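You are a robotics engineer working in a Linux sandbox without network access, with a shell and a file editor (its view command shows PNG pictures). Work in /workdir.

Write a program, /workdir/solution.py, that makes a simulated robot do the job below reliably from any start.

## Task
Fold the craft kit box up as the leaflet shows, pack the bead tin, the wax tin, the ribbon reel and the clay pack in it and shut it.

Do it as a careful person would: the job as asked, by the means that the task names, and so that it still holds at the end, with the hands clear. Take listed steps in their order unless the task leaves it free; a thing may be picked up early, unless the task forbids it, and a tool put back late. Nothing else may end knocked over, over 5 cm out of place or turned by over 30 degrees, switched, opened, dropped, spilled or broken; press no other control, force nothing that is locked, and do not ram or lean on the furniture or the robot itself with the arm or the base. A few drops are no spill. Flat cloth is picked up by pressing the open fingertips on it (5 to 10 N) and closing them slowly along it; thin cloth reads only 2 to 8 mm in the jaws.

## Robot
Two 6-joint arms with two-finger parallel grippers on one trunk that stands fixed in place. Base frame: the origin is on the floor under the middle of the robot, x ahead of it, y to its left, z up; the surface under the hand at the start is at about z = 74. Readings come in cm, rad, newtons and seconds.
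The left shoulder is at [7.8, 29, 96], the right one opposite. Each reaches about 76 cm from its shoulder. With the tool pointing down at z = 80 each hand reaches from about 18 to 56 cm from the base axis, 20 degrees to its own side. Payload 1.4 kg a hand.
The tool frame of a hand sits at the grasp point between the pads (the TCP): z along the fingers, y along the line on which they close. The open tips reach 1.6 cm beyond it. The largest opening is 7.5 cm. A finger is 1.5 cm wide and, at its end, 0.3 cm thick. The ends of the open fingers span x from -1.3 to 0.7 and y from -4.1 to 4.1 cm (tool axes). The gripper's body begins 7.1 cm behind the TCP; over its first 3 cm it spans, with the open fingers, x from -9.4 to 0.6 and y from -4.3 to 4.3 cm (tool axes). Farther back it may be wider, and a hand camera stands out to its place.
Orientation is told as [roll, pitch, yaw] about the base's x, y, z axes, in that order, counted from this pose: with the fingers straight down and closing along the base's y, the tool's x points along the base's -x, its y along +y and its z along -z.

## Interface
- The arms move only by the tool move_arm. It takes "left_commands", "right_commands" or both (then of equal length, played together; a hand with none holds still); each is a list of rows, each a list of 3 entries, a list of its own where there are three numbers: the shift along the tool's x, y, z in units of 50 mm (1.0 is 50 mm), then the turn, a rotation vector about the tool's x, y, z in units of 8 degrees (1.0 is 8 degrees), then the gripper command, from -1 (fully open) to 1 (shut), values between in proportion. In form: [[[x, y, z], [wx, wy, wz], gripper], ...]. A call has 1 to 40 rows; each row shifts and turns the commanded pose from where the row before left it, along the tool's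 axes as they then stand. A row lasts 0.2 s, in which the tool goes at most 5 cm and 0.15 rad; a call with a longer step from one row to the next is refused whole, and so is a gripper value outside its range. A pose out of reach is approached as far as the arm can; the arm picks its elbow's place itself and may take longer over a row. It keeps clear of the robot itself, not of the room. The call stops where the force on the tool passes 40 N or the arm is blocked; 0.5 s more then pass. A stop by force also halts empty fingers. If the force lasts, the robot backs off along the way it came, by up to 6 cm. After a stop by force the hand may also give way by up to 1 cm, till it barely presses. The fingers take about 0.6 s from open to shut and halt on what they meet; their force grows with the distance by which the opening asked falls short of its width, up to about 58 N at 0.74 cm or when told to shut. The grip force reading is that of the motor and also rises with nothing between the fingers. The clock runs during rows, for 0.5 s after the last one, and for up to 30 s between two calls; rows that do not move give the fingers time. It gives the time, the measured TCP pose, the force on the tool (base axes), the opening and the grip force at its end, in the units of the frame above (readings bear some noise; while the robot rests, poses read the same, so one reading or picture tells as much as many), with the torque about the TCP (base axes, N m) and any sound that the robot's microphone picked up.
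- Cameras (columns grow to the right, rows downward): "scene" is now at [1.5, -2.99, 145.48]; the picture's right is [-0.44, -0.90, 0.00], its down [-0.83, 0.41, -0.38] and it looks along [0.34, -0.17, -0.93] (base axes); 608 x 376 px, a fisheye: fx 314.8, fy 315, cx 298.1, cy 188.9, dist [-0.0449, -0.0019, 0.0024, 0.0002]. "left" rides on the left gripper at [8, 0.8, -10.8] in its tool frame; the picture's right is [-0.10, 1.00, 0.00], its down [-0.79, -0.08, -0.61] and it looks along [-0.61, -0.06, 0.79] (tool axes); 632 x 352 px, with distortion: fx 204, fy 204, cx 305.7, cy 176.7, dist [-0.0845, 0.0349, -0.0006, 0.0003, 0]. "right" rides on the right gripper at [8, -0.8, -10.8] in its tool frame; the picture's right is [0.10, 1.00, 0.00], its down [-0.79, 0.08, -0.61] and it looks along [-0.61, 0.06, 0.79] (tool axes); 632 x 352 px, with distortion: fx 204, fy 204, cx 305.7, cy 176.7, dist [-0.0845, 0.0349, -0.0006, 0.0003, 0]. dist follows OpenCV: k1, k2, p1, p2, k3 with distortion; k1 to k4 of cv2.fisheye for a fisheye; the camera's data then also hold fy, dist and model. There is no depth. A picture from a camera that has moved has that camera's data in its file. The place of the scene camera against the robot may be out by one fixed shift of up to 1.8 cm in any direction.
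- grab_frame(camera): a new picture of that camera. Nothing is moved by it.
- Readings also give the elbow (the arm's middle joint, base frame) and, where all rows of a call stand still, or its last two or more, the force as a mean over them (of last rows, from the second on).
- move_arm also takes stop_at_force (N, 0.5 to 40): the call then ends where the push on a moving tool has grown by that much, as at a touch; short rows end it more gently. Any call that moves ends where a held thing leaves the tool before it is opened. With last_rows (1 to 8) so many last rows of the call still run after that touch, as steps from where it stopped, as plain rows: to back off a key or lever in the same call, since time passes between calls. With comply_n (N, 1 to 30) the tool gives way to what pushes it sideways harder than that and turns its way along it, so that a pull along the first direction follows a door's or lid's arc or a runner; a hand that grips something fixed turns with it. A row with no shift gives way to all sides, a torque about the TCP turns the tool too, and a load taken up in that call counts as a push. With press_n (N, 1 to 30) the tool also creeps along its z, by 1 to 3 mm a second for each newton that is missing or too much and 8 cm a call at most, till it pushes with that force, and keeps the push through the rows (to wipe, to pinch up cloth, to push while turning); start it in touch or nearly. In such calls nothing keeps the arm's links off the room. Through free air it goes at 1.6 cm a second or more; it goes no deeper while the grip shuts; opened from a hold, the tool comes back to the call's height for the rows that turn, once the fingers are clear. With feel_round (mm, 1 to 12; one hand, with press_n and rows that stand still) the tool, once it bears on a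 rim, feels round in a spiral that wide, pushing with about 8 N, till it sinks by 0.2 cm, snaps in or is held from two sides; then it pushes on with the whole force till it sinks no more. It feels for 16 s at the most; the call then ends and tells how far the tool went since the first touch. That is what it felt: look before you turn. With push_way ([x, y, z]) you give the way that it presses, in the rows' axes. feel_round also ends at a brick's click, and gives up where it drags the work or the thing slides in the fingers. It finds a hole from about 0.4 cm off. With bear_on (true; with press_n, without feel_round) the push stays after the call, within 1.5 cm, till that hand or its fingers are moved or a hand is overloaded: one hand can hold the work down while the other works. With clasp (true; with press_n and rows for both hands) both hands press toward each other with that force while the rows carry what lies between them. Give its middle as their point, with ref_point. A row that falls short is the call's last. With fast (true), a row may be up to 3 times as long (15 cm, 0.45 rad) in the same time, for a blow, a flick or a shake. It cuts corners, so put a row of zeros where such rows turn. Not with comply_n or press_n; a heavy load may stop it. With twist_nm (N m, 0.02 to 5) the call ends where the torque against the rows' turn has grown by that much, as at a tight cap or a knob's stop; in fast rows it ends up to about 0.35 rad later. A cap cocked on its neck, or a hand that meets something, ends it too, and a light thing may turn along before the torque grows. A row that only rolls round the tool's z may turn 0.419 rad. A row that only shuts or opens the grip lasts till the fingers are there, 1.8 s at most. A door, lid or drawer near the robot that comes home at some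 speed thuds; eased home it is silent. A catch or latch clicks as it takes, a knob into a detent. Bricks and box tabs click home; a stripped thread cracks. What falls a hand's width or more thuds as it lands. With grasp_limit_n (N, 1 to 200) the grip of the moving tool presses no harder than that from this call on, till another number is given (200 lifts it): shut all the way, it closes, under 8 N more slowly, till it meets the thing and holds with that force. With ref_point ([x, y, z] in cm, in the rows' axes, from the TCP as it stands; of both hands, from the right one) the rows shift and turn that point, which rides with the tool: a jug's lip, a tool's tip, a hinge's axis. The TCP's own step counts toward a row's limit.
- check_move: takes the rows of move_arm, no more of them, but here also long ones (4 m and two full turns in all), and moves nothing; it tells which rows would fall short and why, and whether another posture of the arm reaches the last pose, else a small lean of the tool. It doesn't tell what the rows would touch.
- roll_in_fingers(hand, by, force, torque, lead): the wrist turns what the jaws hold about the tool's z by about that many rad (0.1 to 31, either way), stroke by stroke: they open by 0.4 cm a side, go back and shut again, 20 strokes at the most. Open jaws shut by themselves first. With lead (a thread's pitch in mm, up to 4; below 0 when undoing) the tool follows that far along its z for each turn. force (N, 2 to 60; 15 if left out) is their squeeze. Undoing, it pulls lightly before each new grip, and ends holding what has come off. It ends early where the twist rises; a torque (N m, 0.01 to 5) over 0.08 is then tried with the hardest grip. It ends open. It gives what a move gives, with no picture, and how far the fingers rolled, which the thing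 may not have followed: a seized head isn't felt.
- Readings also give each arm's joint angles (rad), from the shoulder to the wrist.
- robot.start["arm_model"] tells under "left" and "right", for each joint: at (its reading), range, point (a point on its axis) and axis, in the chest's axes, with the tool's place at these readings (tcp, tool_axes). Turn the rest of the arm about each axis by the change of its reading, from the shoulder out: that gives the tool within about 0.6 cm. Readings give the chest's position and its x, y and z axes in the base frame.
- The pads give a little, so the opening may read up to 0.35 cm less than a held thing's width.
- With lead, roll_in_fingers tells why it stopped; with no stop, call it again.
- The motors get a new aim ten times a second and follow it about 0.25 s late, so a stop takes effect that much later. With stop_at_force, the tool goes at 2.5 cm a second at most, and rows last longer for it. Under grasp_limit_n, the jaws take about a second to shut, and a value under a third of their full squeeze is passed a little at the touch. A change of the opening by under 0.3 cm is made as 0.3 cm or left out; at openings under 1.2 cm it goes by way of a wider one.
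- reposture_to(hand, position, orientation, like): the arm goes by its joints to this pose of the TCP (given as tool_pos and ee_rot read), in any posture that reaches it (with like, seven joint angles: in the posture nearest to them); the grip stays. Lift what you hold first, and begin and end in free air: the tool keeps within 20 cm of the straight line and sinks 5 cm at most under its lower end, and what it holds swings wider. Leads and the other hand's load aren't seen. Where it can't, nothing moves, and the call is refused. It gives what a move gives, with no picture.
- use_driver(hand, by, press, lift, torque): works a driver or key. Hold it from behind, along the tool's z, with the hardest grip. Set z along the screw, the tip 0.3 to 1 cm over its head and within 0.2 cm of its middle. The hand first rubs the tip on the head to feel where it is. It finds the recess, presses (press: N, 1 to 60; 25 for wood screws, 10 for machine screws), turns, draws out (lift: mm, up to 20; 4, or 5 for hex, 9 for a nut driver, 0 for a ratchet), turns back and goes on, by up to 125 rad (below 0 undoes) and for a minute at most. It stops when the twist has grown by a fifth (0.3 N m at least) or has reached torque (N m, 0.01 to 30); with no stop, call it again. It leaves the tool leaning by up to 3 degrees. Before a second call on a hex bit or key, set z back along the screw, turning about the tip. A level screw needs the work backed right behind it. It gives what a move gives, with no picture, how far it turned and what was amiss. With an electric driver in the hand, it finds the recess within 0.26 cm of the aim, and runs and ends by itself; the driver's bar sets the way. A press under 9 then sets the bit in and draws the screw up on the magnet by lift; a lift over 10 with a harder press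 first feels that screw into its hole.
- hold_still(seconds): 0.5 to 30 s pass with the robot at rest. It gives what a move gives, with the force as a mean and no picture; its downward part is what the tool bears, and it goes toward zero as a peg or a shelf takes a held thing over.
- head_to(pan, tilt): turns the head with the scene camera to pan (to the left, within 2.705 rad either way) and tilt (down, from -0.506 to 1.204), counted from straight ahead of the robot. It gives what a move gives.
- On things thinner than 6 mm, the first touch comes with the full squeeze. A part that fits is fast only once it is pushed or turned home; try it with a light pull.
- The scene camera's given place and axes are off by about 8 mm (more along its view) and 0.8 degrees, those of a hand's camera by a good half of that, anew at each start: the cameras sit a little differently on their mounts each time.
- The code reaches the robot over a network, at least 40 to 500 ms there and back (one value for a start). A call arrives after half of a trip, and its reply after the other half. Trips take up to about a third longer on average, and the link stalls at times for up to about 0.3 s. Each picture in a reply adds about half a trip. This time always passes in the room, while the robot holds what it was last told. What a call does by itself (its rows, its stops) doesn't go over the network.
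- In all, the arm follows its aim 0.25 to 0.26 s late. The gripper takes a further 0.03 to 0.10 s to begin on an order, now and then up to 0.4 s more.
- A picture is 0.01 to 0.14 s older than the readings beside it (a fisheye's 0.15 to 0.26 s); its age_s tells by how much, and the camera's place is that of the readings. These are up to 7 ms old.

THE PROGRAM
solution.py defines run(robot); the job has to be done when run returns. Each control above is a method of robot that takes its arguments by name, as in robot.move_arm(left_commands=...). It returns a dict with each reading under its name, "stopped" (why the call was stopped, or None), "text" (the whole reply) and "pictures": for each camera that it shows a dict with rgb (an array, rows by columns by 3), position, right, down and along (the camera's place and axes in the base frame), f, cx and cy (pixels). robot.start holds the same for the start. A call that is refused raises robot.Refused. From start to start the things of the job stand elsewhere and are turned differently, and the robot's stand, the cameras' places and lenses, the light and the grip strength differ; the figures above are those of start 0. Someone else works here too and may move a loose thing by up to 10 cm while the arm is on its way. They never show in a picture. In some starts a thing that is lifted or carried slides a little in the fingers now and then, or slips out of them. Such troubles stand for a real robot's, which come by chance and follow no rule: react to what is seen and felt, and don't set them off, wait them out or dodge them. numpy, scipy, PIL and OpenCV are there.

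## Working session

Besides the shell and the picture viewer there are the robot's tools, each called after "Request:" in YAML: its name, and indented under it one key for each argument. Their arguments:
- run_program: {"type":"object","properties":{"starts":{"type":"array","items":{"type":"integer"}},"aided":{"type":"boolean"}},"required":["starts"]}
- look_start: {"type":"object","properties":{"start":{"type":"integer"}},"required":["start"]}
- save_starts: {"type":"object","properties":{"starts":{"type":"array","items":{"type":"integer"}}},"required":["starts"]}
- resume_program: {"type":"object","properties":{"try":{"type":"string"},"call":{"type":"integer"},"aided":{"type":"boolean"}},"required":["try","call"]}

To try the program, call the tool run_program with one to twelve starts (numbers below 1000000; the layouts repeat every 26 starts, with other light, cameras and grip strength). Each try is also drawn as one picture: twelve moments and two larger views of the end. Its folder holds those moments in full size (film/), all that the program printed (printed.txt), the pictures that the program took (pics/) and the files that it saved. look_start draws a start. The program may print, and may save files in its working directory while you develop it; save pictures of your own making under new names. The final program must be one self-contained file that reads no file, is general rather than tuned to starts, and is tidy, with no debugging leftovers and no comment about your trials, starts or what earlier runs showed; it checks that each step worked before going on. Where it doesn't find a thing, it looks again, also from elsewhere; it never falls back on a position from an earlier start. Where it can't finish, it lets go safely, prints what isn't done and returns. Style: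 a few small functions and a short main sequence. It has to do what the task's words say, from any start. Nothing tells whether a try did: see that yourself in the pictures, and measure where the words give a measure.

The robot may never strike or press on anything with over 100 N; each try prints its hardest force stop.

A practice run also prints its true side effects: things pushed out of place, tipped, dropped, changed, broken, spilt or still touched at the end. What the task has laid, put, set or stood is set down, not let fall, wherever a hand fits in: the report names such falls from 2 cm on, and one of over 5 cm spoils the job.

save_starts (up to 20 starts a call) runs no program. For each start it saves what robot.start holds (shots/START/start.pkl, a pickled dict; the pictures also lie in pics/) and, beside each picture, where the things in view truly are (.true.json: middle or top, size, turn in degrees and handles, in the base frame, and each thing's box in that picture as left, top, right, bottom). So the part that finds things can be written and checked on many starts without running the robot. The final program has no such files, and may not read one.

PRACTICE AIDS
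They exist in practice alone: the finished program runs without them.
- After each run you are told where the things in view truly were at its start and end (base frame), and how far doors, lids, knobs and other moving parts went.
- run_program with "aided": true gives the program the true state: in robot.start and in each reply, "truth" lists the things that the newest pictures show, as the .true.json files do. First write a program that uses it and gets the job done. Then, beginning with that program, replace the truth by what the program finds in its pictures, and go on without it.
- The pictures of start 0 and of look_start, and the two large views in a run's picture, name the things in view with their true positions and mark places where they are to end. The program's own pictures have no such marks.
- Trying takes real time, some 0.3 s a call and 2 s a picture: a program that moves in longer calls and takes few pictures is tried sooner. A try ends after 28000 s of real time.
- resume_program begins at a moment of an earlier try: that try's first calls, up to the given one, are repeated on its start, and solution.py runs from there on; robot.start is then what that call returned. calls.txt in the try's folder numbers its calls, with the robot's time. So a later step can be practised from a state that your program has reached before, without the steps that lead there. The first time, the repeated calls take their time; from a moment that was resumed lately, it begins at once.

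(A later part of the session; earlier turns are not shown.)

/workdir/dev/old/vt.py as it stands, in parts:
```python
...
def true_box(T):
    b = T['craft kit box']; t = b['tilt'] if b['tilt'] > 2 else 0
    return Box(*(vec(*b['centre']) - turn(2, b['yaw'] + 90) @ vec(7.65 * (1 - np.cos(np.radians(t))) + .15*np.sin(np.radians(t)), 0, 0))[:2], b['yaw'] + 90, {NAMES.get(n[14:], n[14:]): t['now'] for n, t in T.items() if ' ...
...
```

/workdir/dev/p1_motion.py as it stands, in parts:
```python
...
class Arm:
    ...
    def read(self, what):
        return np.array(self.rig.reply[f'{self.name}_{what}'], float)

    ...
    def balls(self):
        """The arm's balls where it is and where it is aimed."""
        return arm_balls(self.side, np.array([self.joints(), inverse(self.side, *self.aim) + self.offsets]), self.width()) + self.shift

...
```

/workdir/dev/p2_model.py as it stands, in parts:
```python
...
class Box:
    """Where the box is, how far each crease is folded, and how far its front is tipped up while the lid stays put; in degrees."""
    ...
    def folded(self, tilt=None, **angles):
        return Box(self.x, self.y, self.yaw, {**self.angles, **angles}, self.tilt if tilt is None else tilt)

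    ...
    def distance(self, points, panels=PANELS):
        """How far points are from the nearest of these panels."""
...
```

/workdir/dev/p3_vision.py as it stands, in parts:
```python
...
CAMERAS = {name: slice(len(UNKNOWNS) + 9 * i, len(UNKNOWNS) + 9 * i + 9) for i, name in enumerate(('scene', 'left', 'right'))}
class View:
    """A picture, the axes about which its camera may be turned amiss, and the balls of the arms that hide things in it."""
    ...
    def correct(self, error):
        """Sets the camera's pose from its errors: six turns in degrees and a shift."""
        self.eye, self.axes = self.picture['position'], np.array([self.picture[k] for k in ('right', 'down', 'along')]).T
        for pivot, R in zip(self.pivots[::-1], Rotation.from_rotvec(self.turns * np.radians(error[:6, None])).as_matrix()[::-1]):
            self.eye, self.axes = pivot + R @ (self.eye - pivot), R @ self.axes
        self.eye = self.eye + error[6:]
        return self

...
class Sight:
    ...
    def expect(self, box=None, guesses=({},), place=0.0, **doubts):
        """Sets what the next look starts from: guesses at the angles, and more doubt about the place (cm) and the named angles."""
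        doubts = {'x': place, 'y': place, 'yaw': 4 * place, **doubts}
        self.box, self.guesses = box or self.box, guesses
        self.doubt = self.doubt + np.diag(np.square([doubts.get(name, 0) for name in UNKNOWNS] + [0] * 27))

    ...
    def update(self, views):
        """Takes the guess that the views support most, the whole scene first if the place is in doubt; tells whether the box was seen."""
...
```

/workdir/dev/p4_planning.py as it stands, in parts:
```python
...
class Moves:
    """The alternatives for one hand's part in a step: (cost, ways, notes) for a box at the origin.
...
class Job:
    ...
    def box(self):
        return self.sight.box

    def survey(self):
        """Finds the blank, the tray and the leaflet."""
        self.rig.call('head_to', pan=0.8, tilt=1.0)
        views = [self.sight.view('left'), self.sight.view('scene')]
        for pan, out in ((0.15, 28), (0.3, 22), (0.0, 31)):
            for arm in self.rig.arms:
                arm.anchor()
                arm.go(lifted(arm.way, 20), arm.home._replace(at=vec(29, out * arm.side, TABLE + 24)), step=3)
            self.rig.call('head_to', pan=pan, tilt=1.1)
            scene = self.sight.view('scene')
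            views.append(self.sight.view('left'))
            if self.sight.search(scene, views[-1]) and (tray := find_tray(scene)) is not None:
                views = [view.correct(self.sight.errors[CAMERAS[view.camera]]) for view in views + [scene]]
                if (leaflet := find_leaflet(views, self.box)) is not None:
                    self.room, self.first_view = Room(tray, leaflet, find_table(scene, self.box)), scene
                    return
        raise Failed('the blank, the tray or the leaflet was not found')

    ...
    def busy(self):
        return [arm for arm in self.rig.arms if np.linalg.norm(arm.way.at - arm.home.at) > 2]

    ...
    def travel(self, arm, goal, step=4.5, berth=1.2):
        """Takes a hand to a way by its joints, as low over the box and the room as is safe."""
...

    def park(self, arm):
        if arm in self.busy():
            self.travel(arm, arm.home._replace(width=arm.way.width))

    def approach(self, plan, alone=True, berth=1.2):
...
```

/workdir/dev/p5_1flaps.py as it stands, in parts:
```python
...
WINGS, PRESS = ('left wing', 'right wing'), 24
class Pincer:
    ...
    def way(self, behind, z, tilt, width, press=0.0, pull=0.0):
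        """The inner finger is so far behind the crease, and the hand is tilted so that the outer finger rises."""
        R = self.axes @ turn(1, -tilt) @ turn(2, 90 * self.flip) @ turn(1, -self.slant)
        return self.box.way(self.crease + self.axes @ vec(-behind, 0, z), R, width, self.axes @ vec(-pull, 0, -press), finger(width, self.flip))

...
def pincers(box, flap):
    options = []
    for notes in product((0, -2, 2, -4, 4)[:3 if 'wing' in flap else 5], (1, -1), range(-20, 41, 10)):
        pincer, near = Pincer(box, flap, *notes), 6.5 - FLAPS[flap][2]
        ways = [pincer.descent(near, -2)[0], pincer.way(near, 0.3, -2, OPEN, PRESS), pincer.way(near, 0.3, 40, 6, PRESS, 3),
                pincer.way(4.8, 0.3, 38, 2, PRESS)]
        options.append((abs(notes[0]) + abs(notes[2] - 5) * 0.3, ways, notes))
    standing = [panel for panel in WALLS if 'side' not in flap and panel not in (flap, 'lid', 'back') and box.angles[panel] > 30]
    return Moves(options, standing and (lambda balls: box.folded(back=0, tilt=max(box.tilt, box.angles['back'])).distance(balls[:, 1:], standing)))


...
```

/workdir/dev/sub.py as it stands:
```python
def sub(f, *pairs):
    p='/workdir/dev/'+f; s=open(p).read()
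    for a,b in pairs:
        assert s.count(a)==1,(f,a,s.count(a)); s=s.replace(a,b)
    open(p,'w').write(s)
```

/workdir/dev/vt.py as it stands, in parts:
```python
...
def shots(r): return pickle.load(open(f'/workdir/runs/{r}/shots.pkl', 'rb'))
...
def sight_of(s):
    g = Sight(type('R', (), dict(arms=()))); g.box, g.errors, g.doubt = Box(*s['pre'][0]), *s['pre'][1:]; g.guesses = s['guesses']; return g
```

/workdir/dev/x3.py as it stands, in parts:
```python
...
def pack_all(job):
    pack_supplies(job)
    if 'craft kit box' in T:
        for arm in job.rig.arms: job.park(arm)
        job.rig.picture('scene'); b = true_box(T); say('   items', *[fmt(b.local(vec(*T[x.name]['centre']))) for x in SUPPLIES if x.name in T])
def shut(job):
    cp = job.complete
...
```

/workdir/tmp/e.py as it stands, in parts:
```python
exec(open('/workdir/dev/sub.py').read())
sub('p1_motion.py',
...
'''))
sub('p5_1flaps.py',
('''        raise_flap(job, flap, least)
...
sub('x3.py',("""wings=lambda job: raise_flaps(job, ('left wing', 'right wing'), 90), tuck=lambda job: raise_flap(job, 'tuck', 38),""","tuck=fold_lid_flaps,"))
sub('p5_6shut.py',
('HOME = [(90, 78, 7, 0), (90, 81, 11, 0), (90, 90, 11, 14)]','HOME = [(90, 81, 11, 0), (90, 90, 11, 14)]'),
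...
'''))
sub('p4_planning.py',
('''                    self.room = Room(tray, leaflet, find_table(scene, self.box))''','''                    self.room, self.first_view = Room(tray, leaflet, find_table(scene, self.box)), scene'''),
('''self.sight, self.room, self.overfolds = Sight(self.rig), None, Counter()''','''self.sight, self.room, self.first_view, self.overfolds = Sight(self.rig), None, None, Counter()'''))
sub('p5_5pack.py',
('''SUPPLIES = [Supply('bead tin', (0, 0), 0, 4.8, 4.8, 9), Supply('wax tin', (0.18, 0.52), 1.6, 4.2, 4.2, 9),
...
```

```bash
cd /workdir; cat tmp/t.py | head -40; ls runs | tail -14; ls runs/059_*23*/ | tr '\n' ' ' | cut -c1-600
```

```text
exec(open('/workdir/dev/vt.py').read())
import re
np.set_printoptions(precision=1,suppress=True)
for r in sorted(glob.glob('runs/059_start*')):
    S=shots(r[5:]); out=[]
    for n in re.findall(r'raised c\d+ #(\d+)',open(r+'/log.txt').read())[:3]:
        s=S[int(n)]; g=sight_of(s); before=Box(*S[int(n)-1]['box']).angles
        if before['top']+before['inner']>68: continue
        g.box=g.box.folded(front=before['front'],top=before['top']); g.guesses=[dict(front=70,top=before['top']+6),{}]
        ok=g.update(views_of(s)); out.append('%d/%d%s'%(g.box.angles['front'],true_box(s['T']).angles['front'],'' if ok else '!'))
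    # wing re-check on the look that followed the tuck
    t=open(r+'/log.txt').read(); m=re.findall(r'#(\d+)[^\n]*\n== tuck',t)
    if m:
        s=S[int(m[0])]
        for wing in WINGS:
            g=sight_of(s); g.update(views_of(s)); g.expect(guesses=[{}, *({wing: a} for a in (30,50,70))], **{wing: 6}); b=g.box.angles[wing]; g.update(views_of(s)); out.append('| %d>%d/%d'%(b,g.box.angles[wing],true_box(s['T']).angles[wing]))
    print(r[9:],*out)
058_start7
058_start8
059_start1
059_start10
059_start11
059_start12
059_start13
059_start14
059_start23
059_start4
059_start6
059_start7
059_start8
059_start9
calls.txt cp_back.pkl cp_down.pkl cp_ears.pkl cp_front.pkl cp_pack.pkl cp_shut.pkl cp_sides.pkl cp_tuck.pkl cp_wings.pkl film film.png log.txt look000l.jpg look000s.jpg look001l.jpg look002l.jpg look002s.jpg look003l.jpg look004l.jpg look004s.jpg look005l.jpg look006l.jpg look006s.jpg look007l.jpg look008l.jpg look008s.jpg look009l.jpg look010l.jpg look010s.jpg look011r.jpg look012r.jpg look012s.jpg look013l.jpg look014l.jpg look014s.jpg look015l.jpg look016l.jpg look016s.jpg look017l.jpg look018l.jpg look018s.jpg look019l.jpg look020l.jpg look020s.jpg look021l.jpg look022l.jpg look022s.jpg lo
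```

```bash
cd /workdir; cat > tmp/t.py <<'EOF'
exec(open('/workdir/dev/vt.py').read())
for r in sorted(glob.glob('runs/059_start*')):
    S=shots(r[5:]); out=[]
    ks=[i for i,s in enumerate(S) if 'seek' in s]
    if not ks: continue
    k=ks[0]; s=[x for x in S[:k] if 'views' in x][-1]; v=S[k]['view']
    for trial in (0,1):
      for wing in WINGS:
        g=sight_of(s); g.box=Box(*s['box']); g.errors=s['errors']; g.doubt=s['cp']['doubt']
        if trial: g.box=g.box.folded(**{wing:45})
        view=View(*v).correct(g.errors[CAMERAS['scene']])
        g.expect(guesses=[{}, *({wing: a} for a in ((45,70) if not trial else (70,92)))], **{wing: 6}); b=g.box.angles[wing]; g.update([view]); out.append('| %d>%d/%d'%(b,g.box.angles[wing],true_box(S[k]['T']).angles[wing]))
    print(r[9:],*out)
EOF
python3 tmp/t.py
```

```text
start1 | 94>95/95 | 94>95/94 | 45>94/95 | 45>94/94
start10 | 94>96/95 | 96>95/94 | 45>95/95 | 45>93/94
start12 | 91>90/91 | 93>93/93 | 45>91/91 | 45>93/93
start13 | 88>88/88 | 97>95/94 | 45>89/88 | 45>94/94
start14 | 92>91/91 | 96>97/96 | 45>91/91 | 45>96/96
start23 | 89>49/66 | 98>97/97 | 45>49/66 | 45>96/97
start4 | 87>87/87 | 95>94/95 | 45>89/87 | 45>92/95
start6 | 92>92/92 | 97>96/97 | 45>92/92 | 45>92/97
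start7 | 87>45/87 | 97>97/95 | 45>45/87 | 45>95/95
start8 | 94>92/93 | 97>96/97 | 45>90/93 | 45>94/97
```

```bash
cd /workdir; python3 - <<'EOF'
exec(open('/workdir/dev/sub.py').read())
sub('p4_planning.py',
("""    def park(self, arm):
        if arm in self.busy():
            self.travel(arm, arm.home._replace(width=arm.way.width))
""","""    def park(self, *arms):
        for arm in arms:
            if arm in self.busy():
                self.travel(arm, arm.home._replace(width=arm.way.width))
"""))
sub('p5_5pack.py',("""        for arm in self.rig.arms:
            self.job.park(arm)
""","""        self.job.park(*self.rig.arms)
"""))
sub('p5_6shut.py',("""    for arm in job.rig.arms:
        job.park(arm)
""","""    job.park(*job.rig.arms)
"""))
sub('p5_1flaps.py',
("""    return Moves(options, standing and (lambda balls: box.folded(back=0, tilt=max(box.tilt, box.angles['back'])).distance(balls[:, 1:], standing)))
""","""    lid_down = box.folded(back=0, tilt=max(box.tilt, box.angles['back']))
    return Moves(options, standing and (lambda balls: lid_down.distance(balls[:, 1:], standing) - 0.8 * (flap == 'tuck')))
"""),
("""    for wing in WINGS:
        job.sight.expect(guesses=[{}, *({wing: angle} for angle in (30, 50, 70))], **{wing: 6})
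""","""    for wing in WINGS:
        job.park(*job.rig.arms)
        job.sight.expect(guesses=[{}, {wing: 45}, {wing: 70}], **{wing: 6})
"""))
EOF
bash dev/mk.sh x3.py; python3 dev/mock.py "$(cat tmp/whole.txt)" 23 2>&1 | tail -5 | cut -c1-900
```

```text
23 (31,20,-13) >l0(43,12,-13) l6 l6 >l0(43,9,-23) l20 l20 | >l0(46,9,-13) l2+r9+r29 l0+r28+r15 >l2(46,12,-3) r2+l15+l24 >l15(31,3,17) r47+l32+l4 | >r15(46,9,7) >l0(49,9,17) l13+r7 l0 | >r2(43,12,-43) r62 | >r2(31,18,-23) l50 l50 >r9(31,18,-33) l7 l7 >l17(44,13,-103) >l20(58,9,-173) l6 >l4(56,6,-193) l15 >l2(58,6,-183) l4 | | >l12(52,9,-203) r16 c:r2/20 l0 b:l2/0 l2 w:l7/38 l0 r:l2/20 | >l2(43,9,-223) r6+l4 | c299 t937 p163 cpu63/11 slack(0.0, 'slide') room(-3.93, 'work', 20, array([18.,  6., 87.]))
```

Request:
run_program:
  starts: [1,9,11,14,15,16,17,18,19,20,21,22]
  aided: true

```text
start 1: the program ran to its end; ended at 825 s after 378 calls; force stops 0; side effects: kit box front is still touched; picture: runs/060_start1/film.png
truly, at the start (base frame, cm): craft kit box middle [33.3, 11.1, 74.1], turned -47.0 degrees; bead tin middle [58.0, -7.2, 75.3], turned 36.0 degrees; craft kit box inside top [33.4, 11.2, 74.3], turned -47.0 degrees; wax tin middle [65.7, -1.6, 75.3], turned 36.0 degrees; ribbon reel middle [52.3, 0.5, 75.3], turned 36.0 degrees; clay pack middle [60.0, 6.2, 75.3], turned 36.0 degrees; craft kit box left side middle [25.7, 19.2, 74.1], turned to 0.0 degrees (shut 90.0, open 0.0); craft kit box front wall middle [25.9, 4.2, 74.1], turned to -0.0 degrees (shut 90.0, open 0.0); craft kit box back wall middle [40.6, 18.0, 74.1], turned to -0.0 degrees (shut 90.0, open 0.0); craft kit box wall top middle [23.9, 2.4, 74.1], turned to -0.0 degrees (shut 90.0, open 0.0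); craft kit box left front ear middle [18.2, 12.2, 74.1], turned to -0.0 degrees (shut 90.0, open 0.0); craft kit box left back ear middle [33.1, 26.0, 74.1], turned to 0.0 degrees (shut 90.0, open 0.0); craft kit box right side middle [40.8, 3.0, 74.1], turned to 0.0 degrees (shut 90.0, open 0.0); craft kit box inner wall middle [21.9, 0.5, 74.1], turned to -0.0 degrees (shut 90.0, open 0.0); craft kit box right front ear middle [33.3, -4.0, 74.1], turned to -0.0 degrees (shut 90.0, open 0.0); craft kit box right back ear middle [48.1, 9.8, 74.1], turned to 0.0 degrees (shut 90.0, open 0.0)
truly, at the end (base frame, cm): craft kit box middle [26.4, 19.6, 74.6], turned -67.0 degrees; bead tin middle [58.0, -7.2, 75.3], turned 36.0 degrees; craft kit box inside top [26.6, 19.7, 74.7], turned -67.0 degrees; wax tin middle [65.7, -1.6, 75.3], turned 36.0 degrees; ribbon reel middle [52.3, 0.5, 75.3], turned 36.0 degrees; clay pack middle [60.0, 6.2, 75.3], turned 36.0 degrees; craft kit box left side middle [23.2, 27.7, 77.0], turned to 89.2 degrees (shut 90.0, open 0.0); craft kit box left back ear middle [31.0, 28.0, 76.6], turned to 88.1 degrees (shut 90.0, open 0.0); craft kit box wall top middle [19.9, 16.9, 79.8], turned to 89.9 degrees (shut 90.0, open 0.0); craft kit box front wall middle [19.4, 16.7, 77.4], turned to 89.4 degrees (shut 90.0, open 0.0); craft kit box right back ear middle [35.6, 17.0, 76.6], turned to 88.1 degrees (shut 90.0, open 0.0); craft kit box back wall middle [35.7, 23.5, 74.4], turned to 9.1 degrees (shut 90.0, open 0.0); craft kit box right side middle [29.8, 11.7, 77.0], turned to 89.9 degrees (shut 90.0, open 0.0); craft kit box left lid wing middle [40.8, 36.5, 75.4], turned to 0.5 degrees (shut 90.0, open 0.0); craft kit box lid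 middle [44.4, 27.1, 75.3], turned to -0.5 degrees (shut 90.0, open 0.0); craft kit box right lid wing middle [47.9, 19.2, 77.1], turned to 77.3 degrees (shut 90.0, open 0.0)
truly, parts that move: craft kit box left side turns from 90 (shut) to 0 (open) degrees: 0 at the start, 0 to 145.8 on the way, 89.2 at the end; craft kit box front wall turns from 90 (shut) to 0 (open) degrees: -0 at the start, -0 to 91 on the way, 89.4 at the end; craft kit box back wall turns from 90 (shut) to 0 (open) degrees: -0 at the start, -0.5 to 39.6 on the way, 9.1 at the end; craft kit box wall top turns from 90 (shut) to 0 (open) degrees: -0 at the start, -0 to 97.1 on the way, 89.9 at the end; craft kit box left front ear turns from 90 (shut) to 0 (open) degrees: -0 at the start, -20.1 to 170.5 on the way, 89.6 at the end; craft kit box left back ear turns from 90 (shut) to 0 (open) degrees: 0 at the start, -20.3 to 171 on the way, 88.1 at the end; craft kit box right side turns from 90 (shut) to 0 (open) degrees: 0 at the start, 0 to 144.3 on the way, 89.9 at the end; craft kit box inner wall turns from 90 (shut) to 0 (open) degrees: -0 at the start, -0 to 106.2 on the way, 89.2 at the end

start 9: the program ran to its end; ended at 1154 s after 562 calls; force stops 0; side effects: none; picture: runs/060_start9/film.png
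truly, at the start (base frame, cm): craft kit box middle [35.2, 16.8, 74.1], turned -88.0 degrees; bead tin middle [40.4, -6.2, 75.3], turned -148.0 degrees; craft kit box inside top [35.4, 16.8, 74.3], turned -88.0 degrees; wax tin middle [32.3, -11.3, 75.3], turned -148.0 degrees; ribbon reel middle [45.5, -14.4, 75.3], turned -148.0 degrees; clay pack middle [37.3, -19.4, 75.3], turned -148.0 degrees; craft kit box right front ear middle [25.4, 5.3, 74.1], turned to -0.0 degrees (shut 90.0, open 0.0); craft kit box right side middle [35.7, 5.7, 74.1], turned to 0.0 degrees (shut 90.0, open 0.0); craft kit box front wall middle [25.2, 16.4, 74.1], turned to -0.0 degrees (shut 90.0, open 0.0); craft kit box wall top middle [22.4, 16.3, 74.1], turned to -0.0 degrees (shut 90.0, open 0.0); craft kit box inner wall middle [19.7, 16.2, 74.1], turned to 0.0 degrees (shut 90.0, open 0.0); craft kit box right back ear middle [45.7, 6.2, 74.1], turned to 0.0 degrees (shut 90.0, open 0.0); craft kit box back wall middle [45.3, 17.2, 74.1], turned to -0.0 degrees (shut 90.0, open 0.0); craft kit box left front ear middle [24.6, 27.4, 74.1], turned to -0.0 degrees (shut 90.0, open 0.0); craft kit box left side middle [34.8, 27.8, 74.1], turned to 0.0 degrees (shut 90.0, open 0.0); craft kit box left back ear middle [44.8, 28.2, 74.1], turned to 0.0 degrees (shut 90.0, open 0.0)
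truly, at the end (base frame, cm): craft kit box middle [36.1, 16.0, 74.1], turned -168.0 degrees; craft kit box wall top middle [34.7, 23.2, 79.0], turned to 82.7 degrees (shut 90.0, open 0.0); craft kit box front wall middle [34.6, 23.5, 76.6], turned to 89.5 degrees (shut 90.0, open 0.0); craft kit box inner wall middle [34.7, 22.8, 76.7], turned to 97.5 degrees (shut 90.0, open 0.0); craft kit box lid flap middle [34.8, 22.4, 76.7], turned to 84.8 degrees (shut 90.0, open 0.0); craft kit box lid middle [36.3, 15.3, 78.8], turned to 93.8 degrees (shut 90.0, open 0.0); craft kit box right lid wing middle [28.4, 13.9, 77.0], turned to 95.3 degrees (shut 90.0, open 0.0); craft kit box right side middle [27.7, 14.2, 76.6], turned to 89.7 degrees (shut 90.0, open 0.0); craft kit box left side middle [44.6, 17.7, 76.6], turned to 89.7 degrees (shut 90.0, open 0.0); supplies tray middle [38.9, -12.9, 74.5], turned -148.0 degrees; craft kit box right back ear middle [31.8, 7.6, 76.6], turned to 89.4 degrees (shut 90.0, open 0.0); craft kit box back wall middle [37.7, 8.3, 76.6], turned to 87.5 degrees (shut 90.0, open 0.0); box folding leaflet middle [55.4, 59.6, 87.3], turned -89.0 degrees
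truly, parts that move: craft kit box right front ear turns from 90 (shut) to 0 (open) degrees: -0 at the start, -22.1 to 160.1 on the way, 89.6 at the end; craft kit box right side turns from 90 (shut) to 0 (open) degrees: 0 at the start, 0 to 145.6 on the way, 89.7 at the end; craft kit box front wall turns from 90 (shut) to 0 (open) degrees: -0 at the start, -0 to 90.6 on the way, 89.5 at the end; craft kit box wall top turns from 90 (shut) to 0 (open) degrees: -0 at the start, -0 to 97 on the way, 82.7 at the end; craft kit box inner wall turns from 90 (shut) to 0 (open) degrees: 0 at the start, 0 to 110.7 on the way, 97.5 at the end; craft kit box right back ear turns from 90 (shut) to 0 (open) degrees: 0 at the start, -22.2 to 165.1 on the way, 89.4 at the end; craft kit box back wall turns from 90 (shut) to 0 (open) degrees: -0 at the start, -1.3 to 90.5 on the way, 87.5 at the end; craft kit box left front ear turns from 90 (shut) to 0 (open) degrees: -0 at the start, -20.7 to 153.7 on the way, 89.6 at the end

start 11: the program ran to its end; ended at 1047 s after 484 calls; force stops 0; side effects: none; picture: runs/060_start11/film.png
truly, at the start (base frame, cm): craft kit box middle [35.8, 20.2, 74.1], turned -103.0 degrees; bead tin middle [32.3, -17.2, 75.3], turned 3.0 degrees; craft kit box inside top [35.9, 20.2, 74.3], turned -103.0 degrees; wax tin middle [41.9, -16.6, 75.3], turned 3.0 degrees; ribbon reel middle [31.8, -7.6, 75.3], turned 3.0 degrees; clay pack middle [41.4, -7.0, 75.3], turned 3.0 degrees; supplies tray middle [36.9, -12.1, 74.5], turned 3.0 degrees; craft kit box right side middle [33.3, 9.4, 74.1], turned to 0.0 degrees (shut 90.0, open 0.0); craft kit box right front ear middle [23.3, 11.7, 74.1], turned to -0.0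 degrees (shut 90.0, open 0.0); craft kit box front wall middle [25.9, 22.4, 74.1], turned to -0.0 degrees (shut 90.0, open 0.0); craft kit box wall top middle [23.2, 23.0, 74.1], turned to -0.0 degrees (shut 90.0, open 0.0); craft kit box inner wall middle [20.6, 23.6, 74.1], turned to 0.0 degrees (shut 90.0, open 0.0); craft kit box right back ear middle [43.1, 7.3, 74.1], turned to 0.0 degrees (shut 90.0, open 0.0); craft kit box back wall middle [45.6, 18.0, 74.1], turned to -0.0 degrees (shut 90.0, open 0.0); craft kit box left side middle [38.2, 31.0, 74.1], turned to 0.0 degrees (shut 90.0, open 0.0); craft kit box left front ear middle [28.2, 33.2, 74.1], turned to -0.0 degrees (shut 90.0, open 0.0)
truly, at the end (base frame, cm): craft kit box middle [33.2, 30.7, 74.1], turned -165.0 degrees; bead tin middle [32.3, -17.2, 75.3], turned 3.0 degrees; craft kit box inside top [33.2, 30.5, 74.3], turned -165.0 degrees; wax tin middle [41.9, -16.6, 75.3], turned 3.0 degrees; ribbon reel middle [31.8, -7.6, 75.3], turned 3.0 degrees; clay pack middle [41.4, -7.0, 75.3], turned 3.0 degrees; craft kit box left lid wing middle [47.7, 14.6, 78.3], turned to 0.1 degrees (shut 90.0, open 0.0); craft kit box left back ear middle [40.9, 24.9, 76.6], turned to 85.6 degrees (shut 90.0, open 0.0); craft kit box lid middle [38.0, 12.4, 78.2], turned to -1.0 degrees (shut 90.0, open 0.0); craft kit box back wall middle [35.7, 21.1, 75.0], turned to 20.3 degrees (shut 90.0, open 0.0); craft kit box lid flap middle [40.1, 4.1, 81.2], turned to 0.3 degrees (shut 90.0, open 0.0); craft kit box left side middle [41.6, 32.9, 76.6], turned to 89.8 degrees (shut 90.0, open 0.0); craft kit box right back ear middle [29.3, 22.0, 76.6], turned to 87.2 degrees (shut 90.0, open 0.0); craft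 kit box right lid wing middle [28.3, 9.6, 78.3], turned to 0.8 degrees (shut 90.0, open 0.0); craft kit box wall top middle [31.4, 37.8, 79.0], turned to 81.7 degrees (shut 90.0, open 0.0); craft kit box right side middle [24.8, 28.5, 76.6], turned to 88.8 degrees (shut 90.0, open 0.0)
truly, parts that move: craft kit box right side turns from 90 (shut) to 0 (open) degrees: 0 at the start, 0 to 142.8 on the way, 88.8 at the end; craft kit box right front ear turns from 90 (shut) to 0 (open) degrees: -0 at the start, -16.6 to 161.9 on the way, 89.6 at the end; craft kit box front wall turns from 90 (shut) to 0 (open) degrees: -0 at the start, -0 to 90.8 on the way, 89.5 at the end; craft kit box wall top turns from 90 (shut) to 0 (open) degrees: -0 at the start, -0 to 92.8 on the way, 81.7 at the end; craft kit box inner wall turns from 90 (shut) to 0 (open) degrees: 0 at the start, 0 to 103.5 on the way, 97.4 at the end; craft kit box right back ear turns from 90 (shut) to 0 (open) degrees: 0 at the start, -16.6 to 165.5 on the way, 87.2 at the end; craft kit box back wall turns from 90 (shut) to 0 (open) degrees: -0 at the start, -1.1 to 28.7 on the way, 20.3 at the end; craft kit box left side turns from 90 (shut) to 0 (open) degrees: 0 at the start, 0 to 142.4 on the way, 89.8 at the end

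start 14: the program ran to its end; ended at 1186 s after 454 calls; force stops 0; side effects: none; picture: runs/060_start14/film.png
truly, at the start (base frame, cm): craft kit box middle [34.9, 7.7, 74.1], turned -21.0 degrees; bead tin middle [60.6, 5.2, 75.3], turned -122.0 degrees; craft kit box inside top [34.9, 7.8, 74.3], turned -21.0 degrees; wax tin middle [55.5, -2.9, 75.3], turned -122.0 degrees; ribbon reel middle [68.7, 0.1, 75.3], turned -122.0 degrees; clay pack middle [63.6, -8.0, 75.3], turned -122.0 degrees; craft kit box inner wall middle [29.4, -6.8, 74.1], turned to -0.0 degrees (shut 90.0, open 0.0); craft kit box wall top middle [30.3, -4.3, 74.1], turned to -0.0 degrees (shut 90.0, open 0.0); craft kit box front wall middle [31.3, -1.8, 74.1], turned to -0.0 degrees (shut 90.0, open 0.0); craft kit box right front ear middle [41.6, -5.8, 74.1], turned to -0.0 degrees (shut 90.0, open 0.0); craft kit box left side middle [24.5, 11.6, 74.1], turned to 0.0 degrees (shut 90.0, open 0.0); craft kit box left back ear middle [28.1, 20.9, 74.1], turned to 0.0 degrees (shut 90.0, open 0.0); craft kit box back wall middle [38.4, 17.1, 74.1], turned to -0.0 degrees (shut 90.0, open 0.0); craft kit box left front ear middle [20.9, 2.0, 74.1], turned to -0.0 degrees (shut 90.0, open 0.0); craft kit box left lid wing middle [32.5, 29.9, 74.1], turned to 0.0 degrees (shut 90.0, open 0.0); craft kit box lid middle [41.8, 26.0, 74.1], turned to 0.0 degrees (shut 90.0, open 0.0)
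truly, at the end (base frame, cm): craft kit box middle [36.7, -2.7, 74.1], turned -1.0 degrees; bead tin middle [60.1, 0.0, 75.3], turned -105.0 degrees; craft kit box inside top [36.8, -2.6, 74.3], turned -1.0 degrees; wax tin middle [57.6, -9.3, 75.3], turned -105.0 degrees; ribbon reel middle [69.3, -2.4, 75.3], turned -104.0 degrees; clay pack middle [66.9, -11.7, 75.3], turned -105.0 degrees; craft kit box lid flap middle [37.1, 24.6, 81.6], turned to 0.2 degrees (shut 90.0, open 0.0); craft kit box left lid wing middle [26.9, 16.5, 78.5], turned to 1.1 degrees (shut 90.0, open 0.0); craft kit box lid middle [37.0, 16.1, 78.4], turned to -1.0 degrees (shut 90.0, open 0.0); craft kit box wall top middle [36.7, -10.1, 79.0], turned to 89.3 degrees (shut 90.0, open 0.0); craft kit box right lid wing middle [47.0, 16.3, 78.5], turned to 1.2 degrees (shut 90.0, open 0.0); craft kit box front wall middle [36.7, -10.4, 76.6], turned to 89.4 degrees (shut 90.0, open 0.0); craft kit box inner wall middle [36.7, -9.7, 76.6], turned to 89.8 degrees (shut 90.0, open 0.0); craft kit box left back ear middle [30.9, 4.7, 76.5], turned to 87.9 degrees (shut 90.0, open 0.0); craft kit box back wall middle [36.9, 7.2, 75.0], turned to 21.4 degrees (shut 90.0, open 0.0); craft kit box left side middle [28.1, -2.7, 76.6], turned to 90.7 degrees (shut 90.0, open 0.0)
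truly, parts that move: craft kit box inner wall turns from 90 (shut) to 0 (open) degrees: -0 at the start, -0 to 105.9 on the way, 89.8 at the end; craft kit box wall top turns from 90 (shut) to 0 (open) degrees: -0 at the start, -0 to 95.6 on the way, 89.3 at the end; craft kit box front wall turns from 90 (shut) to 0 (open) degrees: -0 at the start, -0 to 90.8 on the way, 89.4 at the end; craft kit box right front ear turns from 90 (shut) to 0 (open) degrees: -0 at the start, -18.5 to 164.6 on the way, 89.6 at the end; craft kit box left side turns from 90 (shut) to 0 (open) degrees: 0 at the start, 0 to 143.9 on the way, 90.7 at the end; craft kit box left back ear turns from 90 (shut) to 0 (open) degrees: 0 at the start, -18.9 to 167.1 on the way, 87.9 at the end; craft kit box back wall turns from 90 (shut) to 0 (open) degrees: -0 at the start, -0.5 to 31.5 on the way, 21.4 at the end; craft kit box left front ear turns from 90 (shut) to 0 (open) degrees: -0 at the start, -18.6 to 171.6 on the way, 89.6 at the end

start 15: the program ran to its end; ended at 1688 s after 692 calls; force stops 0; side effects: none; picture: runs/060_start15/film.png
truly, at the start (base frame, cm): craft kit box middle [39.3, 17.2, 74.1], turned -61.0 degrees; bead tin middle [55.4, -5.6, 75.3], turned -44.0 degrees; craft kit box inside top [39.4, 17.2, 74.3], turned -61.0 degrees; wax tin middle [62.3, -12.4, 75.3], turned -44.0 degrees; ribbon reel middle [62.1, 1.2, 75.3], turned -44.0 degrees; clay pack middle [69.0, -5.5, 75.3], turned -44.0 degrees; craft kit box front wall middle [30.4, 12.3, 74.1], turned to -0.0 degrees (shut 90.0, open 0.0); craft kit box wall top middle [28.0, 11.0, 74.1], turned to -0.0 degrees (shut 90.0, open 0.0); craft kit box left front ear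 middle [25.0, 22.0, 74.1], turned to -0.0 degrees (shut 90.0, open 0.0); craft kit box inner wall middle [25.6, 9.8, 74.1], turned to 0.0 degrees (shut 90.0, open 0.0); craft kit box left side middle [34.0, 26.9, 74.1], turned to 0.0 degrees (shut 90.0, open 0.0); craft kit box right front ear middle [35.6, 2.6, 74.1], turned to -0.0 degrees (shut 90.0, open 0.0); craft kit box right side middle [44.6, 7.4, 74.1], turned to 0.0 degrees (shut 90.0, open 0.0); craft kit box back wall middle [48.1, 22.0, 74.1], turned to -0.0 degrees (shut 90.0, open 0.0); craft kit box left back ear middle [42.8, 31.7, 74.1], turned to 0.0 degrees (shut 90.0, open 0.0); craft kit box right back ear middle [53.3, 12.3, 74.1], turned to 0.0 degrees (shut 90.0, open 0.0)
truly, at the end (base frame, cm): craft kit box middle [38.7, 13.7, 74.1], turned 156.0 degrees; craft kit box right lid wing middle [31.0, 16.7, 76.9], turned to 87.8 degrees (shut 90.0, open 0.0); craft kit box right side middle [30.8, 17.2, 76.6], turned to 89.7 degrees (shut 90.0, open 0.0); craft kit box wall top middle [41.7, 20.4, 79.0], turned to 89.1 degrees (shut 90.0, open 0.0); craft kit box lid middle [38.4, 13.0, 78.8], turned to 94.1 degrees (shut 90.0, open 0.0); craft kit box front wall middle [41.9, 20.7, 76.6], turned to 89.4 degrees (shut 90.0, open 0.0); craft kit box inner wall middle [41.6, 20.0, 76.6], turned to 90.1 degrees (shut 90.0, open 0.0); craft kit box lid flap middle [41.4, 19.6, 76.6], turned to 85.5 degrees (shut 90.0, open 0.0); craft kit box right back ear middle [30.2, 9.4, 76.6], turned to 89.4 degrees (shut 90.0, open 0.0); craft kit box back wall middle [35.5, 6.6, 76.6], turned to 87.4 degrees (shut 90.0, open 0.0); craft kit box left side middle [46.6, 10.1, 76.6], turned to 89.8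 degrees (shut 90.0, open 0.0); box folding leaflet middle [19.4, 58.3, 87.3], turned -41.0 degrees; supplies tray middle [58.1, -6.8, 74.5], turned -37.0 degrees
truly, parts that move: craft kit box front wall turns from 90 (shut) to 0 (open) degrees: -0 at the start, -0.1 to 91.5 on the way, 89.4 at the end; craft kit box wall top turns from 90 (shut) to 0 (open) degrees: -0 at the start, -0.1 to 97.1 on the way, 89.1 at the end; craft kit box left front ear turns from 90 (shut) to 0 (open) degrees: -0 at the start, -19.9 to 156.4 on the way, 89.6 at the end; craft kit box inner wall turns from 90 (shut) to 0 (open) degrees: 0 at the start, -0.3 to 106.7 on the way, 90.1 at the end; craft kit box left side turns from 90 (shut) to 0 (open) degrees: 0 at the start, 0 to 144.1 on the way, 89.8 at the end; craft kit box right front ear turns from 90 (shut) to 0 (open) degrees: -0 at the start, -12 to 161.3 on the way, 89.6 at the end; craft kit box right side turns from 90 (shut) to 0 (open) degrees: 0 at the start, 0 to 141.1 on the way, 89.7 at the end; craft kit box back wall turns from 90 (shut) to 0 (open) degrees: -0 at the start, -0.4 to 90.5 on the way, 87.4 at the end

start 16: the program ran to its end; ended at 1299 s after 562 calls; force stops 0; side effects: none; picture: runs/060_start16/film.png
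truly, at the start (base frame, cm): craft kit box middle [36.6, 17.3, 74.1], turned -123.0 degrees; bead tin middle [53.8, -19.4, 75.3], turned 140.0 degrees; craft kit box inside top [36.8, 17.2, 74.3], turned -123.0 degrees; wax tin middle [46.4, -13.2, 75.3], turned 140.0 degrees; ribbon reel middle [47.6, -26.8, 75.3], turned 140.0 degrees; clay pack middle [40.2, -20.6, 75.3], turned 140.0 degrees; craft kit box right side middle [30.7, 8.0, 74.1], turned to 0.0 degrees (shut 90.0, open 0.0); craft kit box right front ear middle [22.0, 13.5, 74.1], turned to -0.0 degrees (shut 90.0, open 0.0); craft kit box front wall middle [28.1, 22.8, 74.1], turned to -0.0 degrees (shut 90.0, open 0.0); craft kit box wall top middle [25.8, 24.2, 74.1], turned to -0.0 degrees (shut 90.0, open 0.0); craft kit box right back ear middle [39.1, 2.6, 74.1], turned to 0.0 degrees (shut 90.0, open 0.0); craft kit box back wall middle [45.1, 11.9, 74.1], turned to -0.0 degrees (shut 90.0, open 0.0); craft kit box inner wall middle [23.5, 25.7, 74.1], turned to 0.0 degrees (shut 90.0, open 0.0); craft kit box left side middle [42.6, 26.6, 74.1], turned to 0.0 degrees (shut 90.0, open 0.0); craft kit box left front ear middle [33.9, 32.2, 74.1], turned to -0.0 degrees (shut 90.0, open 0.0); craft kit box left back ear middle [51.0, 21.2, 74.1], turned to 0.0 degrees (shut 90.0, open 0.0)
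truly, at the end (base frame, cm): craft kit box middle [36.6, 12.5, 74.1], turned 167.0 degrees; craft kit box wall top middle [38.2, 19.7, 79.0], turned to 85.3 degrees (shut 90.0, open 0.0); craft kit box front wall middle [38.3, 20.0, 76.6], turned to 89.4 degrees (shut 90.0, open 0.0); craft kit box inner wall middle [38.1, 19.3, 76.6], turned to 93.8 degrees (shut 90.0, open 0.0); craft kit box right side middle [28.1, 14.5, 76.6], turned to 89.7 degrees (shut 90.0, open 0.0); craft kit box right lid wing middle [28.6, 13.9, 76.9], turned to 93.7 degrees (shut 90.0, open 0.0); craft kit box lid middle [36.4, 11.8, 78.7], turned to 94.5 degrees (shut 90.0, open 0.0); craft kit box back wall middle [34.8, 5.0, 76.6], turned to 87.5 degrees (shut 90.0, open 0.0); supplies tray middle [47.0, -20.0, 74.5], turned 140.0 degrees; craft kit box left side middle [45.0, 10.6, 76.6], turned to 89.7 degrees (shut 90.0, open 0.0); box folding leaflet middle [55.2, 59.1, 87.3], turned -85.0 degrees
truly, parts that move: craft kit box right side turns from 90 (shut) to 0 (open) degrees: 0 at the start, 0 to 143.7 on the way, 89.7 at the end; craft kit box right front ear turns from 90 (shut) to 0 (open) degrees: -0 at the start, -17.1 to 163.2 on the way, 89.6 at the end; craft kit box front wall turns from 90 (shut) to 0 (open) degrees: -0 at the start, -0.1 to 90.7 on the way, 89.4 at the end; craft kit box wall top turns from 90 (shut) to 0 (open) degrees: -0 at the start, -0 to 94.1 on the way, 85.3 at the end; craft kit box right back ear turns from 90 (shut) to 0 (open) degrees: 0 at the start, -17.1 to 167.7 on the way, 89.4 at the end; craft kit box back wall turns from 90 (shut) to 0 (open) degrees: -0 at the start, -0.8 to 90.5 on the way, 87.5 at the end; craft kit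 box inner wall turns from 90 (shut) to 0 (open) degrees: 0 at the start, 0 to 105 on the way, 93.8 at the end; craft kit box left side turns from 90 (shut) to 0 (open) degrees: 0 at the start, 0 to 145.1 on the way, 89.7 at the end

start 17: the program ran to its end; ended at 1390 s after 551 calls; force stops 0; side effects: none; picture: runs/060_start17/film.png
truly, at the start (base frame, cm): craft kit box middle [40.3, 11.7, 74.1], turned -82.0 degrees; bead tin middle [51.0, -32.5, 75.3], turned 83.0 degrees; craft kit box inside top [40.4, 11.8, 74.3], turned -82.0 degrees; wax tin middle [52.2, -23.0, 75.3], turned 83.0 degrees; ribbon reel middle [41.5, -31.4, 75.3], turned 83.0 degrees; clay pack middle [42.7, -21.8, 75.3], turned 83.0 degrees; craft kit box wall top middle [27.6, 9.9, 74.1], turned to -0.0 degrees (shut 90.0, open 0.0); craft kit box inner wall middle [24.9, 9.5, 74.1], turned to -0.0 degrees (shut 90.0, open 0.0); craft kit box front wall middle [30.3, 10.3, 74.1], turned to -0.0 degrees (shut 90.0, open 0.0); craft kit box right front ear middle [31.8, -0.7, 74.1], turned to -0.0 degrees (shut 90.0, open 0.0); supplies tray middle [46.9, -27.2, 74.5], turned 83.0 degrees; craft kit box right side middle [41.9, 0.8, 74.1], turned to 0.0 degrees (shut 90.0, open 0.0); craft kit box left front ear middle [28.5, 21.2, 74.1], turned to -0.0 degrees (shut 90.0, open 0.0); craft kit box left side middle [38.7, 22.7, 74.1], turned to 0.0 degrees (shut 90.0, open 0.0); craft kit box back wall middle [50.2, 13.2, 74.1], turned to -0.0 degrees (shut 90.0, open 0.0); craft kit box right back ear middle [51.8, 2.3, 74.1], turned to 0.0 degrees (shut 90.0, open 0.0)
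truly, at the end (base frame, cm): craft kit box middle [31.5, 34.3, 74.1], turned -171.0 degrees; bead tin middle [51.0, -32.6, 75.3], turned 83.0 degrees; craft kit box inside top [31.5, 34.2, 74.3], turned -171.0 degrees; wax tin middle [52.2, -23.0, 75.3], turned 83.0 degrees; ribbon reel middle [41.5, -31.4, 75.3], turned 83.0 degrees; clay pack middle [42.7, -21.8, 75.3], turned 83.0 degrees; craft kit box left lid wing middle [44.4, 17.3, 79.1], turned to 0.1 degrees (shut 90.0, open 0.0); craft kit box lid middle [34.4, 16.0, 79.0], turned to -0.9 degrees (shut 90.0, open 0.0); craft kit box left back ear middle [38.6, 28.0, 76.6], turned to 87.9 degrees (shut 90.0, open 0.0); craft kit box lid flap middle [35.8, 7.7, 82.6], turned to 0.3 degrees (shut 90.0, open 0.0); craft kit box back wall middle [33.0, 24.6, 75.1], turned to 24.3 degrees (shut 90.0, open 0.0); craft kit box right lid wing middle [26.3, 15.1, 80.8], turned to 92.0 degrees (shut 90.0, open 0.0); craft kit box left side middle [40.0, 35.7, 76.6], turned to 88.7 degrees (shut 90.0, open 0.0); craft kit box right back ear middle [26.7, 26.1, 76.6], turned to 89.8 degrees (shut 90.0, open 0.0); craft kit box right side middle [22.9, 32.9, 76.6], turned to 88.7 degrees (shut 90.0, open 0.0); craft kit box wall top middle [30.3, 41.6, 79.0], turned to 80.3 degrees (shut 90.0, open 0.0)
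truly, parts that move: craft kit box wall top turns from 90 (shut) to 0 (open) degrees: -0 at the start, -0 to 97.2 on the way, 80.3 at the end; craft kit box inner wall turns from 90 (shut) to 0 (open) degrees: -0 at the start, -0 to 100.4 on the way, 98.8 at the end; craft kit box front wall turns from 90 (shut) to 0 (open) degrees: -0 at the start, -0.1 to 90.7 on the way, 89.5 at the end; craft kit box right front ear turns from 90 (shut) to 0 (open) degrees: -0 at the start, -19.9 to 161.5 on the way, 89.9 at the end; craft kit box right side turns from 90 (shut) to 0 (open) degrees: 0 at the start, 0 to 144.2 on the way, 88.7 at the end; craft kit box left front ear turns from 90 (shut) to 0 (open) degrees: -0 at the start, -10.5 to 165.2 on the way, 89.6 at the end; craft kit box left side turns from 90 (shut) to 0 (open) degrees: 0 at the start, 0 to 140.4 on the way, 88.7 at the end; craft kit box back wall turns from 90 (shut) to 0 (open) degrees: -0 at the start, -1.1 to 40.8 on the way, 24.3 at the end

start 18: the program ran to its end; ended at 980 s after 452 calls; force stops 0; side effects: none; picture: runs/060_start18/film.png
truly, at the start (base frame, cm): craft kit box middle [31.8, 15.6, 74.1], turned -104.0 degrees; bead tin middle [44.9, -18.8, 75.3], turned 89.0 degrees; craft kit box inside top [32.0, 15.6, 74.3], turned -104.0 degrees; wax tin middle [45.0, -9.2, 75.3], turned 89.0 degrees; ribbon reel middle [35.3, -18.7, 75.3], turned 89.0 degrees; clay pack middle [35.4, -9.1, 75.3], turned 89.0 degrees; craft kit box right side middle [29.2, 4.8, 74.1], turned to 0.0 degrees (shut 90.0, open 0.0); craft kit box back wall middle [41.6, 13.2, 74.1], turned to -0.0 degrees (shut 90.0, open 0.0); craft kit box right back ear middle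 [38.9, 2.5, 74.1], turned to 0.0 degrees (shut 90.0, open 0.0); craft kit box front wall middle [22.0, 18.0, 74.1], turned to -0.0 degrees (shut 90.0, open 0.0); craft kit box right front ear middle [19.2, 7.3, 74.1], turned to -0.0 degrees (shut 90.0, open 0.0); craft kit box wall top middle [19.4, 18.7, 74.1], turned to -0.0 degrees (shut 90.0, open 0.0); craft kit box left side middle [34.5, 26.3, 74.1], turned to 0.0 degrees (shut 90.0, open 0.0); craft kit box inner wall middle [16.8, 19.3, 74.1], turned to -0.0 degrees (shut 90.0, open 0.0); craft kit box left back ear middle [44.2, 23.9, 74.1], turned to 0.0 degrees (shut 90.0, open 0.0); craft kit box left front ear middle [24.5, 28.8, 74.1], turned to -0.0 degrees (shut 90.0, open 0.0)
truly, at the end (base frame, cm): craft kit box middle [34.7, 34.7, 74.1], turned -178.0 degrees; bead tin middle [44.9, -19.0, 75.3], turned 90.0 degrees; craft kit box inside top [34.7, 34.5, 74.3], turned -178.0 degrees; wax tin middle [44.8, -9.4, 75.3], turned 90.0 degrees; ribbon reel middle [35.3, -19.1, 75.3], turned 90.0 degrees; clay pack middle [35.2, -9.5, 75.3], turned 90.0 degrees; craft kit box left lid wing middle [45.4, 16.3, 79.3], turned to 0.2 degrees (shut 90.0, open 0.0); craft kit box lid middle [35.4, 16.2, 79.2], turned to -0.8 degrees (shut 90.0, open 0.0); craft kit box left back ear middle [41.0, 27.4, 76.6], turned to 86.1 degrees (shut 90.0, open 0.0); craft kit box lid flap middle [35.6, 7.9, 82.9], turned to 0.3 degrees (shut 90.0, open 0.0); craft kit box back wall middle [35.1, 24.9, 75.2], turned to 25.3 degrees (shut 90.0, open 0.0); craft kit box left side middle [43.4, 35.0, 76.6], turned to 89.2 degrees (shut 90.0, open 0.0); craft kit box right back ear middle [29.0, 27.2, 76.5], turned to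 90.7 degrees (shut 90.0, open 0.0); craft kit box right lid wing middle [25.3, 15.6, 79.3], turned to 0.5 degrees (shut 90.0, open 0.0); craft kit box right side middle [26.1, 34.4, 76.6], turned to 90.1 degrees (shut 90.0, open 0.0); craft kit box wall top middle [34.5, 42.0, 79.0], turned to 88.5 degrees (shut 90.0, open 0.0)
truly, parts that move: craft kit box right side turns from 90 (shut) to 0 (open) degrees: 0 at the start, 0 to 144.9 on the way, 90.1 at the end; craft kit box back wall turns from 90 (shut) to 0 (open) degrees: -0 at the start, -1.1 to 41.2 on the way, 25.3 at the end; craft kit box right back ear turns from 90 (shut) to 0 (open) degrees: 0 at the start, -20.1 to 172 on the way, 90.7 at the end; craft kit box front wall turns from 90 (shut) to 0 (open) degrees: -0 at the start, -0.2 to 90.6 on the way, 89.4 at the end; craft kit box right front ear turns from 90 (shut) to 0 (open) degrees: -0 at the start, -20.1 to 168.7 on the way, 89.6 at the end; craft kit box wall top turns from 90 (shut) to 0 (open) degrees: -0 at the start, -0.1 to 93.8 on the way, 88.5 at the end; craft kit box left side turns from 90 (shut) to 0 (open) degrees: 0 at the start, 0 to 141.5 on the way, 89.2 at the end; craft kit box inner wall turns from 90 (shut) to 0 (open) degrees: -0 at the start, -0 to 103.9 on the way, 90.6 at the end

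start 19: the program ran to its end; ended at 524 s after 250 calls; force stops 0; side effects: none; picture: runs/060_start19/film.png
truly, at the start (base frame, cm): craft kit box middle [48.0, 21.5, 74.1], turned -92.0 degrees; bead tin middle [47.5, -12.5, 75.3], turned -31.0 degrees; craft kit box inside top [48.2, 21.5, 74.3], turned -92.0 degrees; wax tin middle [55.8, -17.4, 75.3], turned -31.0 degrees; ribbon reel middle [52.4, -4.2, 75.3], turned -31.0 degrees; clay pack middle [60.7, -9.1, 75.3], turned -31.0 degrees; craft kit box right front ear middle [37.3, 10.9, 74.1], turned to -0.0 degrees (shut 90.0, open 0.0); craft kit box inner wall middle [32.5, 22.2, 74.1], turned to 0.0 degrees (shut 90.0, open 0.0); craft kit box wall top middle [35.2, 22.0, 74.1], turned to -0.0 degrees (shut 90.0, open 0.0); craft kit box front wall middle [38.0, 21.9, 74.1], turned to -0.0 degrees (shut 90.0, open 0.0); craft kit box right side middle [47.6, 10.4, 74.1], turned to 0.0 degrees (shut 90.0, open 0.0); craft kit box left front ear middle [38.3, 33.0, 74.1], turned to -0.0 degrees (shut 90.0, open 0.0); craft kit box left side middle [48.5, 32.6, 74.1], turned to 0.0 degrees (shut 90.0, open 0.0); craft kit box right back ear middle [57.6, 10.0, 74.1], turned to 0.0 degrees (shut 90.0, open 0.0); craft kit box back wall middle [58.1, 21.1, 74.1], turned to -0.0 degrees (shut 90.0, open 0.0); supplies tray middle [54.1, -10.8, 74.5], turned -31.0 degrees
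truly, at the end (base frame, cm): craft kit box middle [55.3, 15.6, 74.2], turned -89.0 degrees; bead tin middle [47.5, -12.5, 75.3], turned -31.0 degrees; craft kit box inside top [55.5, 15.6, 74.3], turned -89.0 degrees; wax tin middle [55.8, -17.4, 75.3], turned -31.0 degrees; ribbon reel middle [52.4, -4.2, 75.3], turned -31.0 degrees; clay pack middle [60.7, -9.1, 75.3], turned -31.0 degrees; craft kit box left front ear middle [47.6, 21.7, 77.0], turned to 84.3 degrees (shut 90.0, open 0.0); craft kit box inner wall middle [39.8, 15.4, 74.2], turned to 0.0 degrees (shut 90.0, open 0.0); craft kit box wall top middle [42.5, 15.4, 74.2], turned to -0.0 degrees (shut 90.0, open 0.0); craft kit box front wall middle [45.3, 15.5, 74.2], turned to 0.1 degrees (shut 90.0, open 0.0); craft kit box right front ear middle [45.9, 8.2, 76.9], turned to 40.7 degrees (shut 90.0, open 0.0); craft kit box left side middle [55.2, 24.7, 76.5], turned to 79.7 degrees (shut 90.0, open 0.0); supplies tray middle [54.1, -10.8, 74.5], turned -31.0 degrees; craft kit box right side middle [55.5, 6.5, 76.5], turned to 78.2 degrees (shut 90.0, open 0.0); craft kit box left back ear middle [65.2, 25.1, 76.5], turned to -4.9 degrees (shut 90.0, open 0.0)
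truly, parts that move: craft kit box right front ear turns from 90 (shut) to 0 (open) degrees: -0 at the start, -17.2 to 54.2 on the way, 40.7 at the end; craft kit box inner wall turns from 90 (shut) to 0 (open) degrees: 0 at the start, 0 to 0 on the way, 0 at the end; craft kit box wall top turns from 90 (shut) to 0 (open) degrees: -0 at the start, -0 to -0 on the way, -0 at the end; craft kit box front wall turns from 90 (shut) to 0 (open) degrees: -0 at the start, -0 to 0.3 on the way, 0.1 at the end; craft kit box right side turns from 90 (shut) to 0 (open) degrees: 0 at the start, 0 to 143.7 on the way, 78.2 at the end; craft kit box left front ear turns from 90 (shut) to 0 (open) degrees: -0 at the start, -15.2 to 160.6 on the way, 84.3 at the end; craft kit box left side turns from 90 (shut) to 0 (open) degrees: 0 at the start, 0 to 142.7 on the way, 79.7 at the end; craft kit box right back ear turns from 90 (shut) to 0 (open) degrees: 0 at the start, -17.3 to 0.1 on the way, -3.1 at the end

start 20: the program ran to its end; ended at 1116 s after 472 calls; force stops 0; side effects: none; picture: runs/060_start20/film.png
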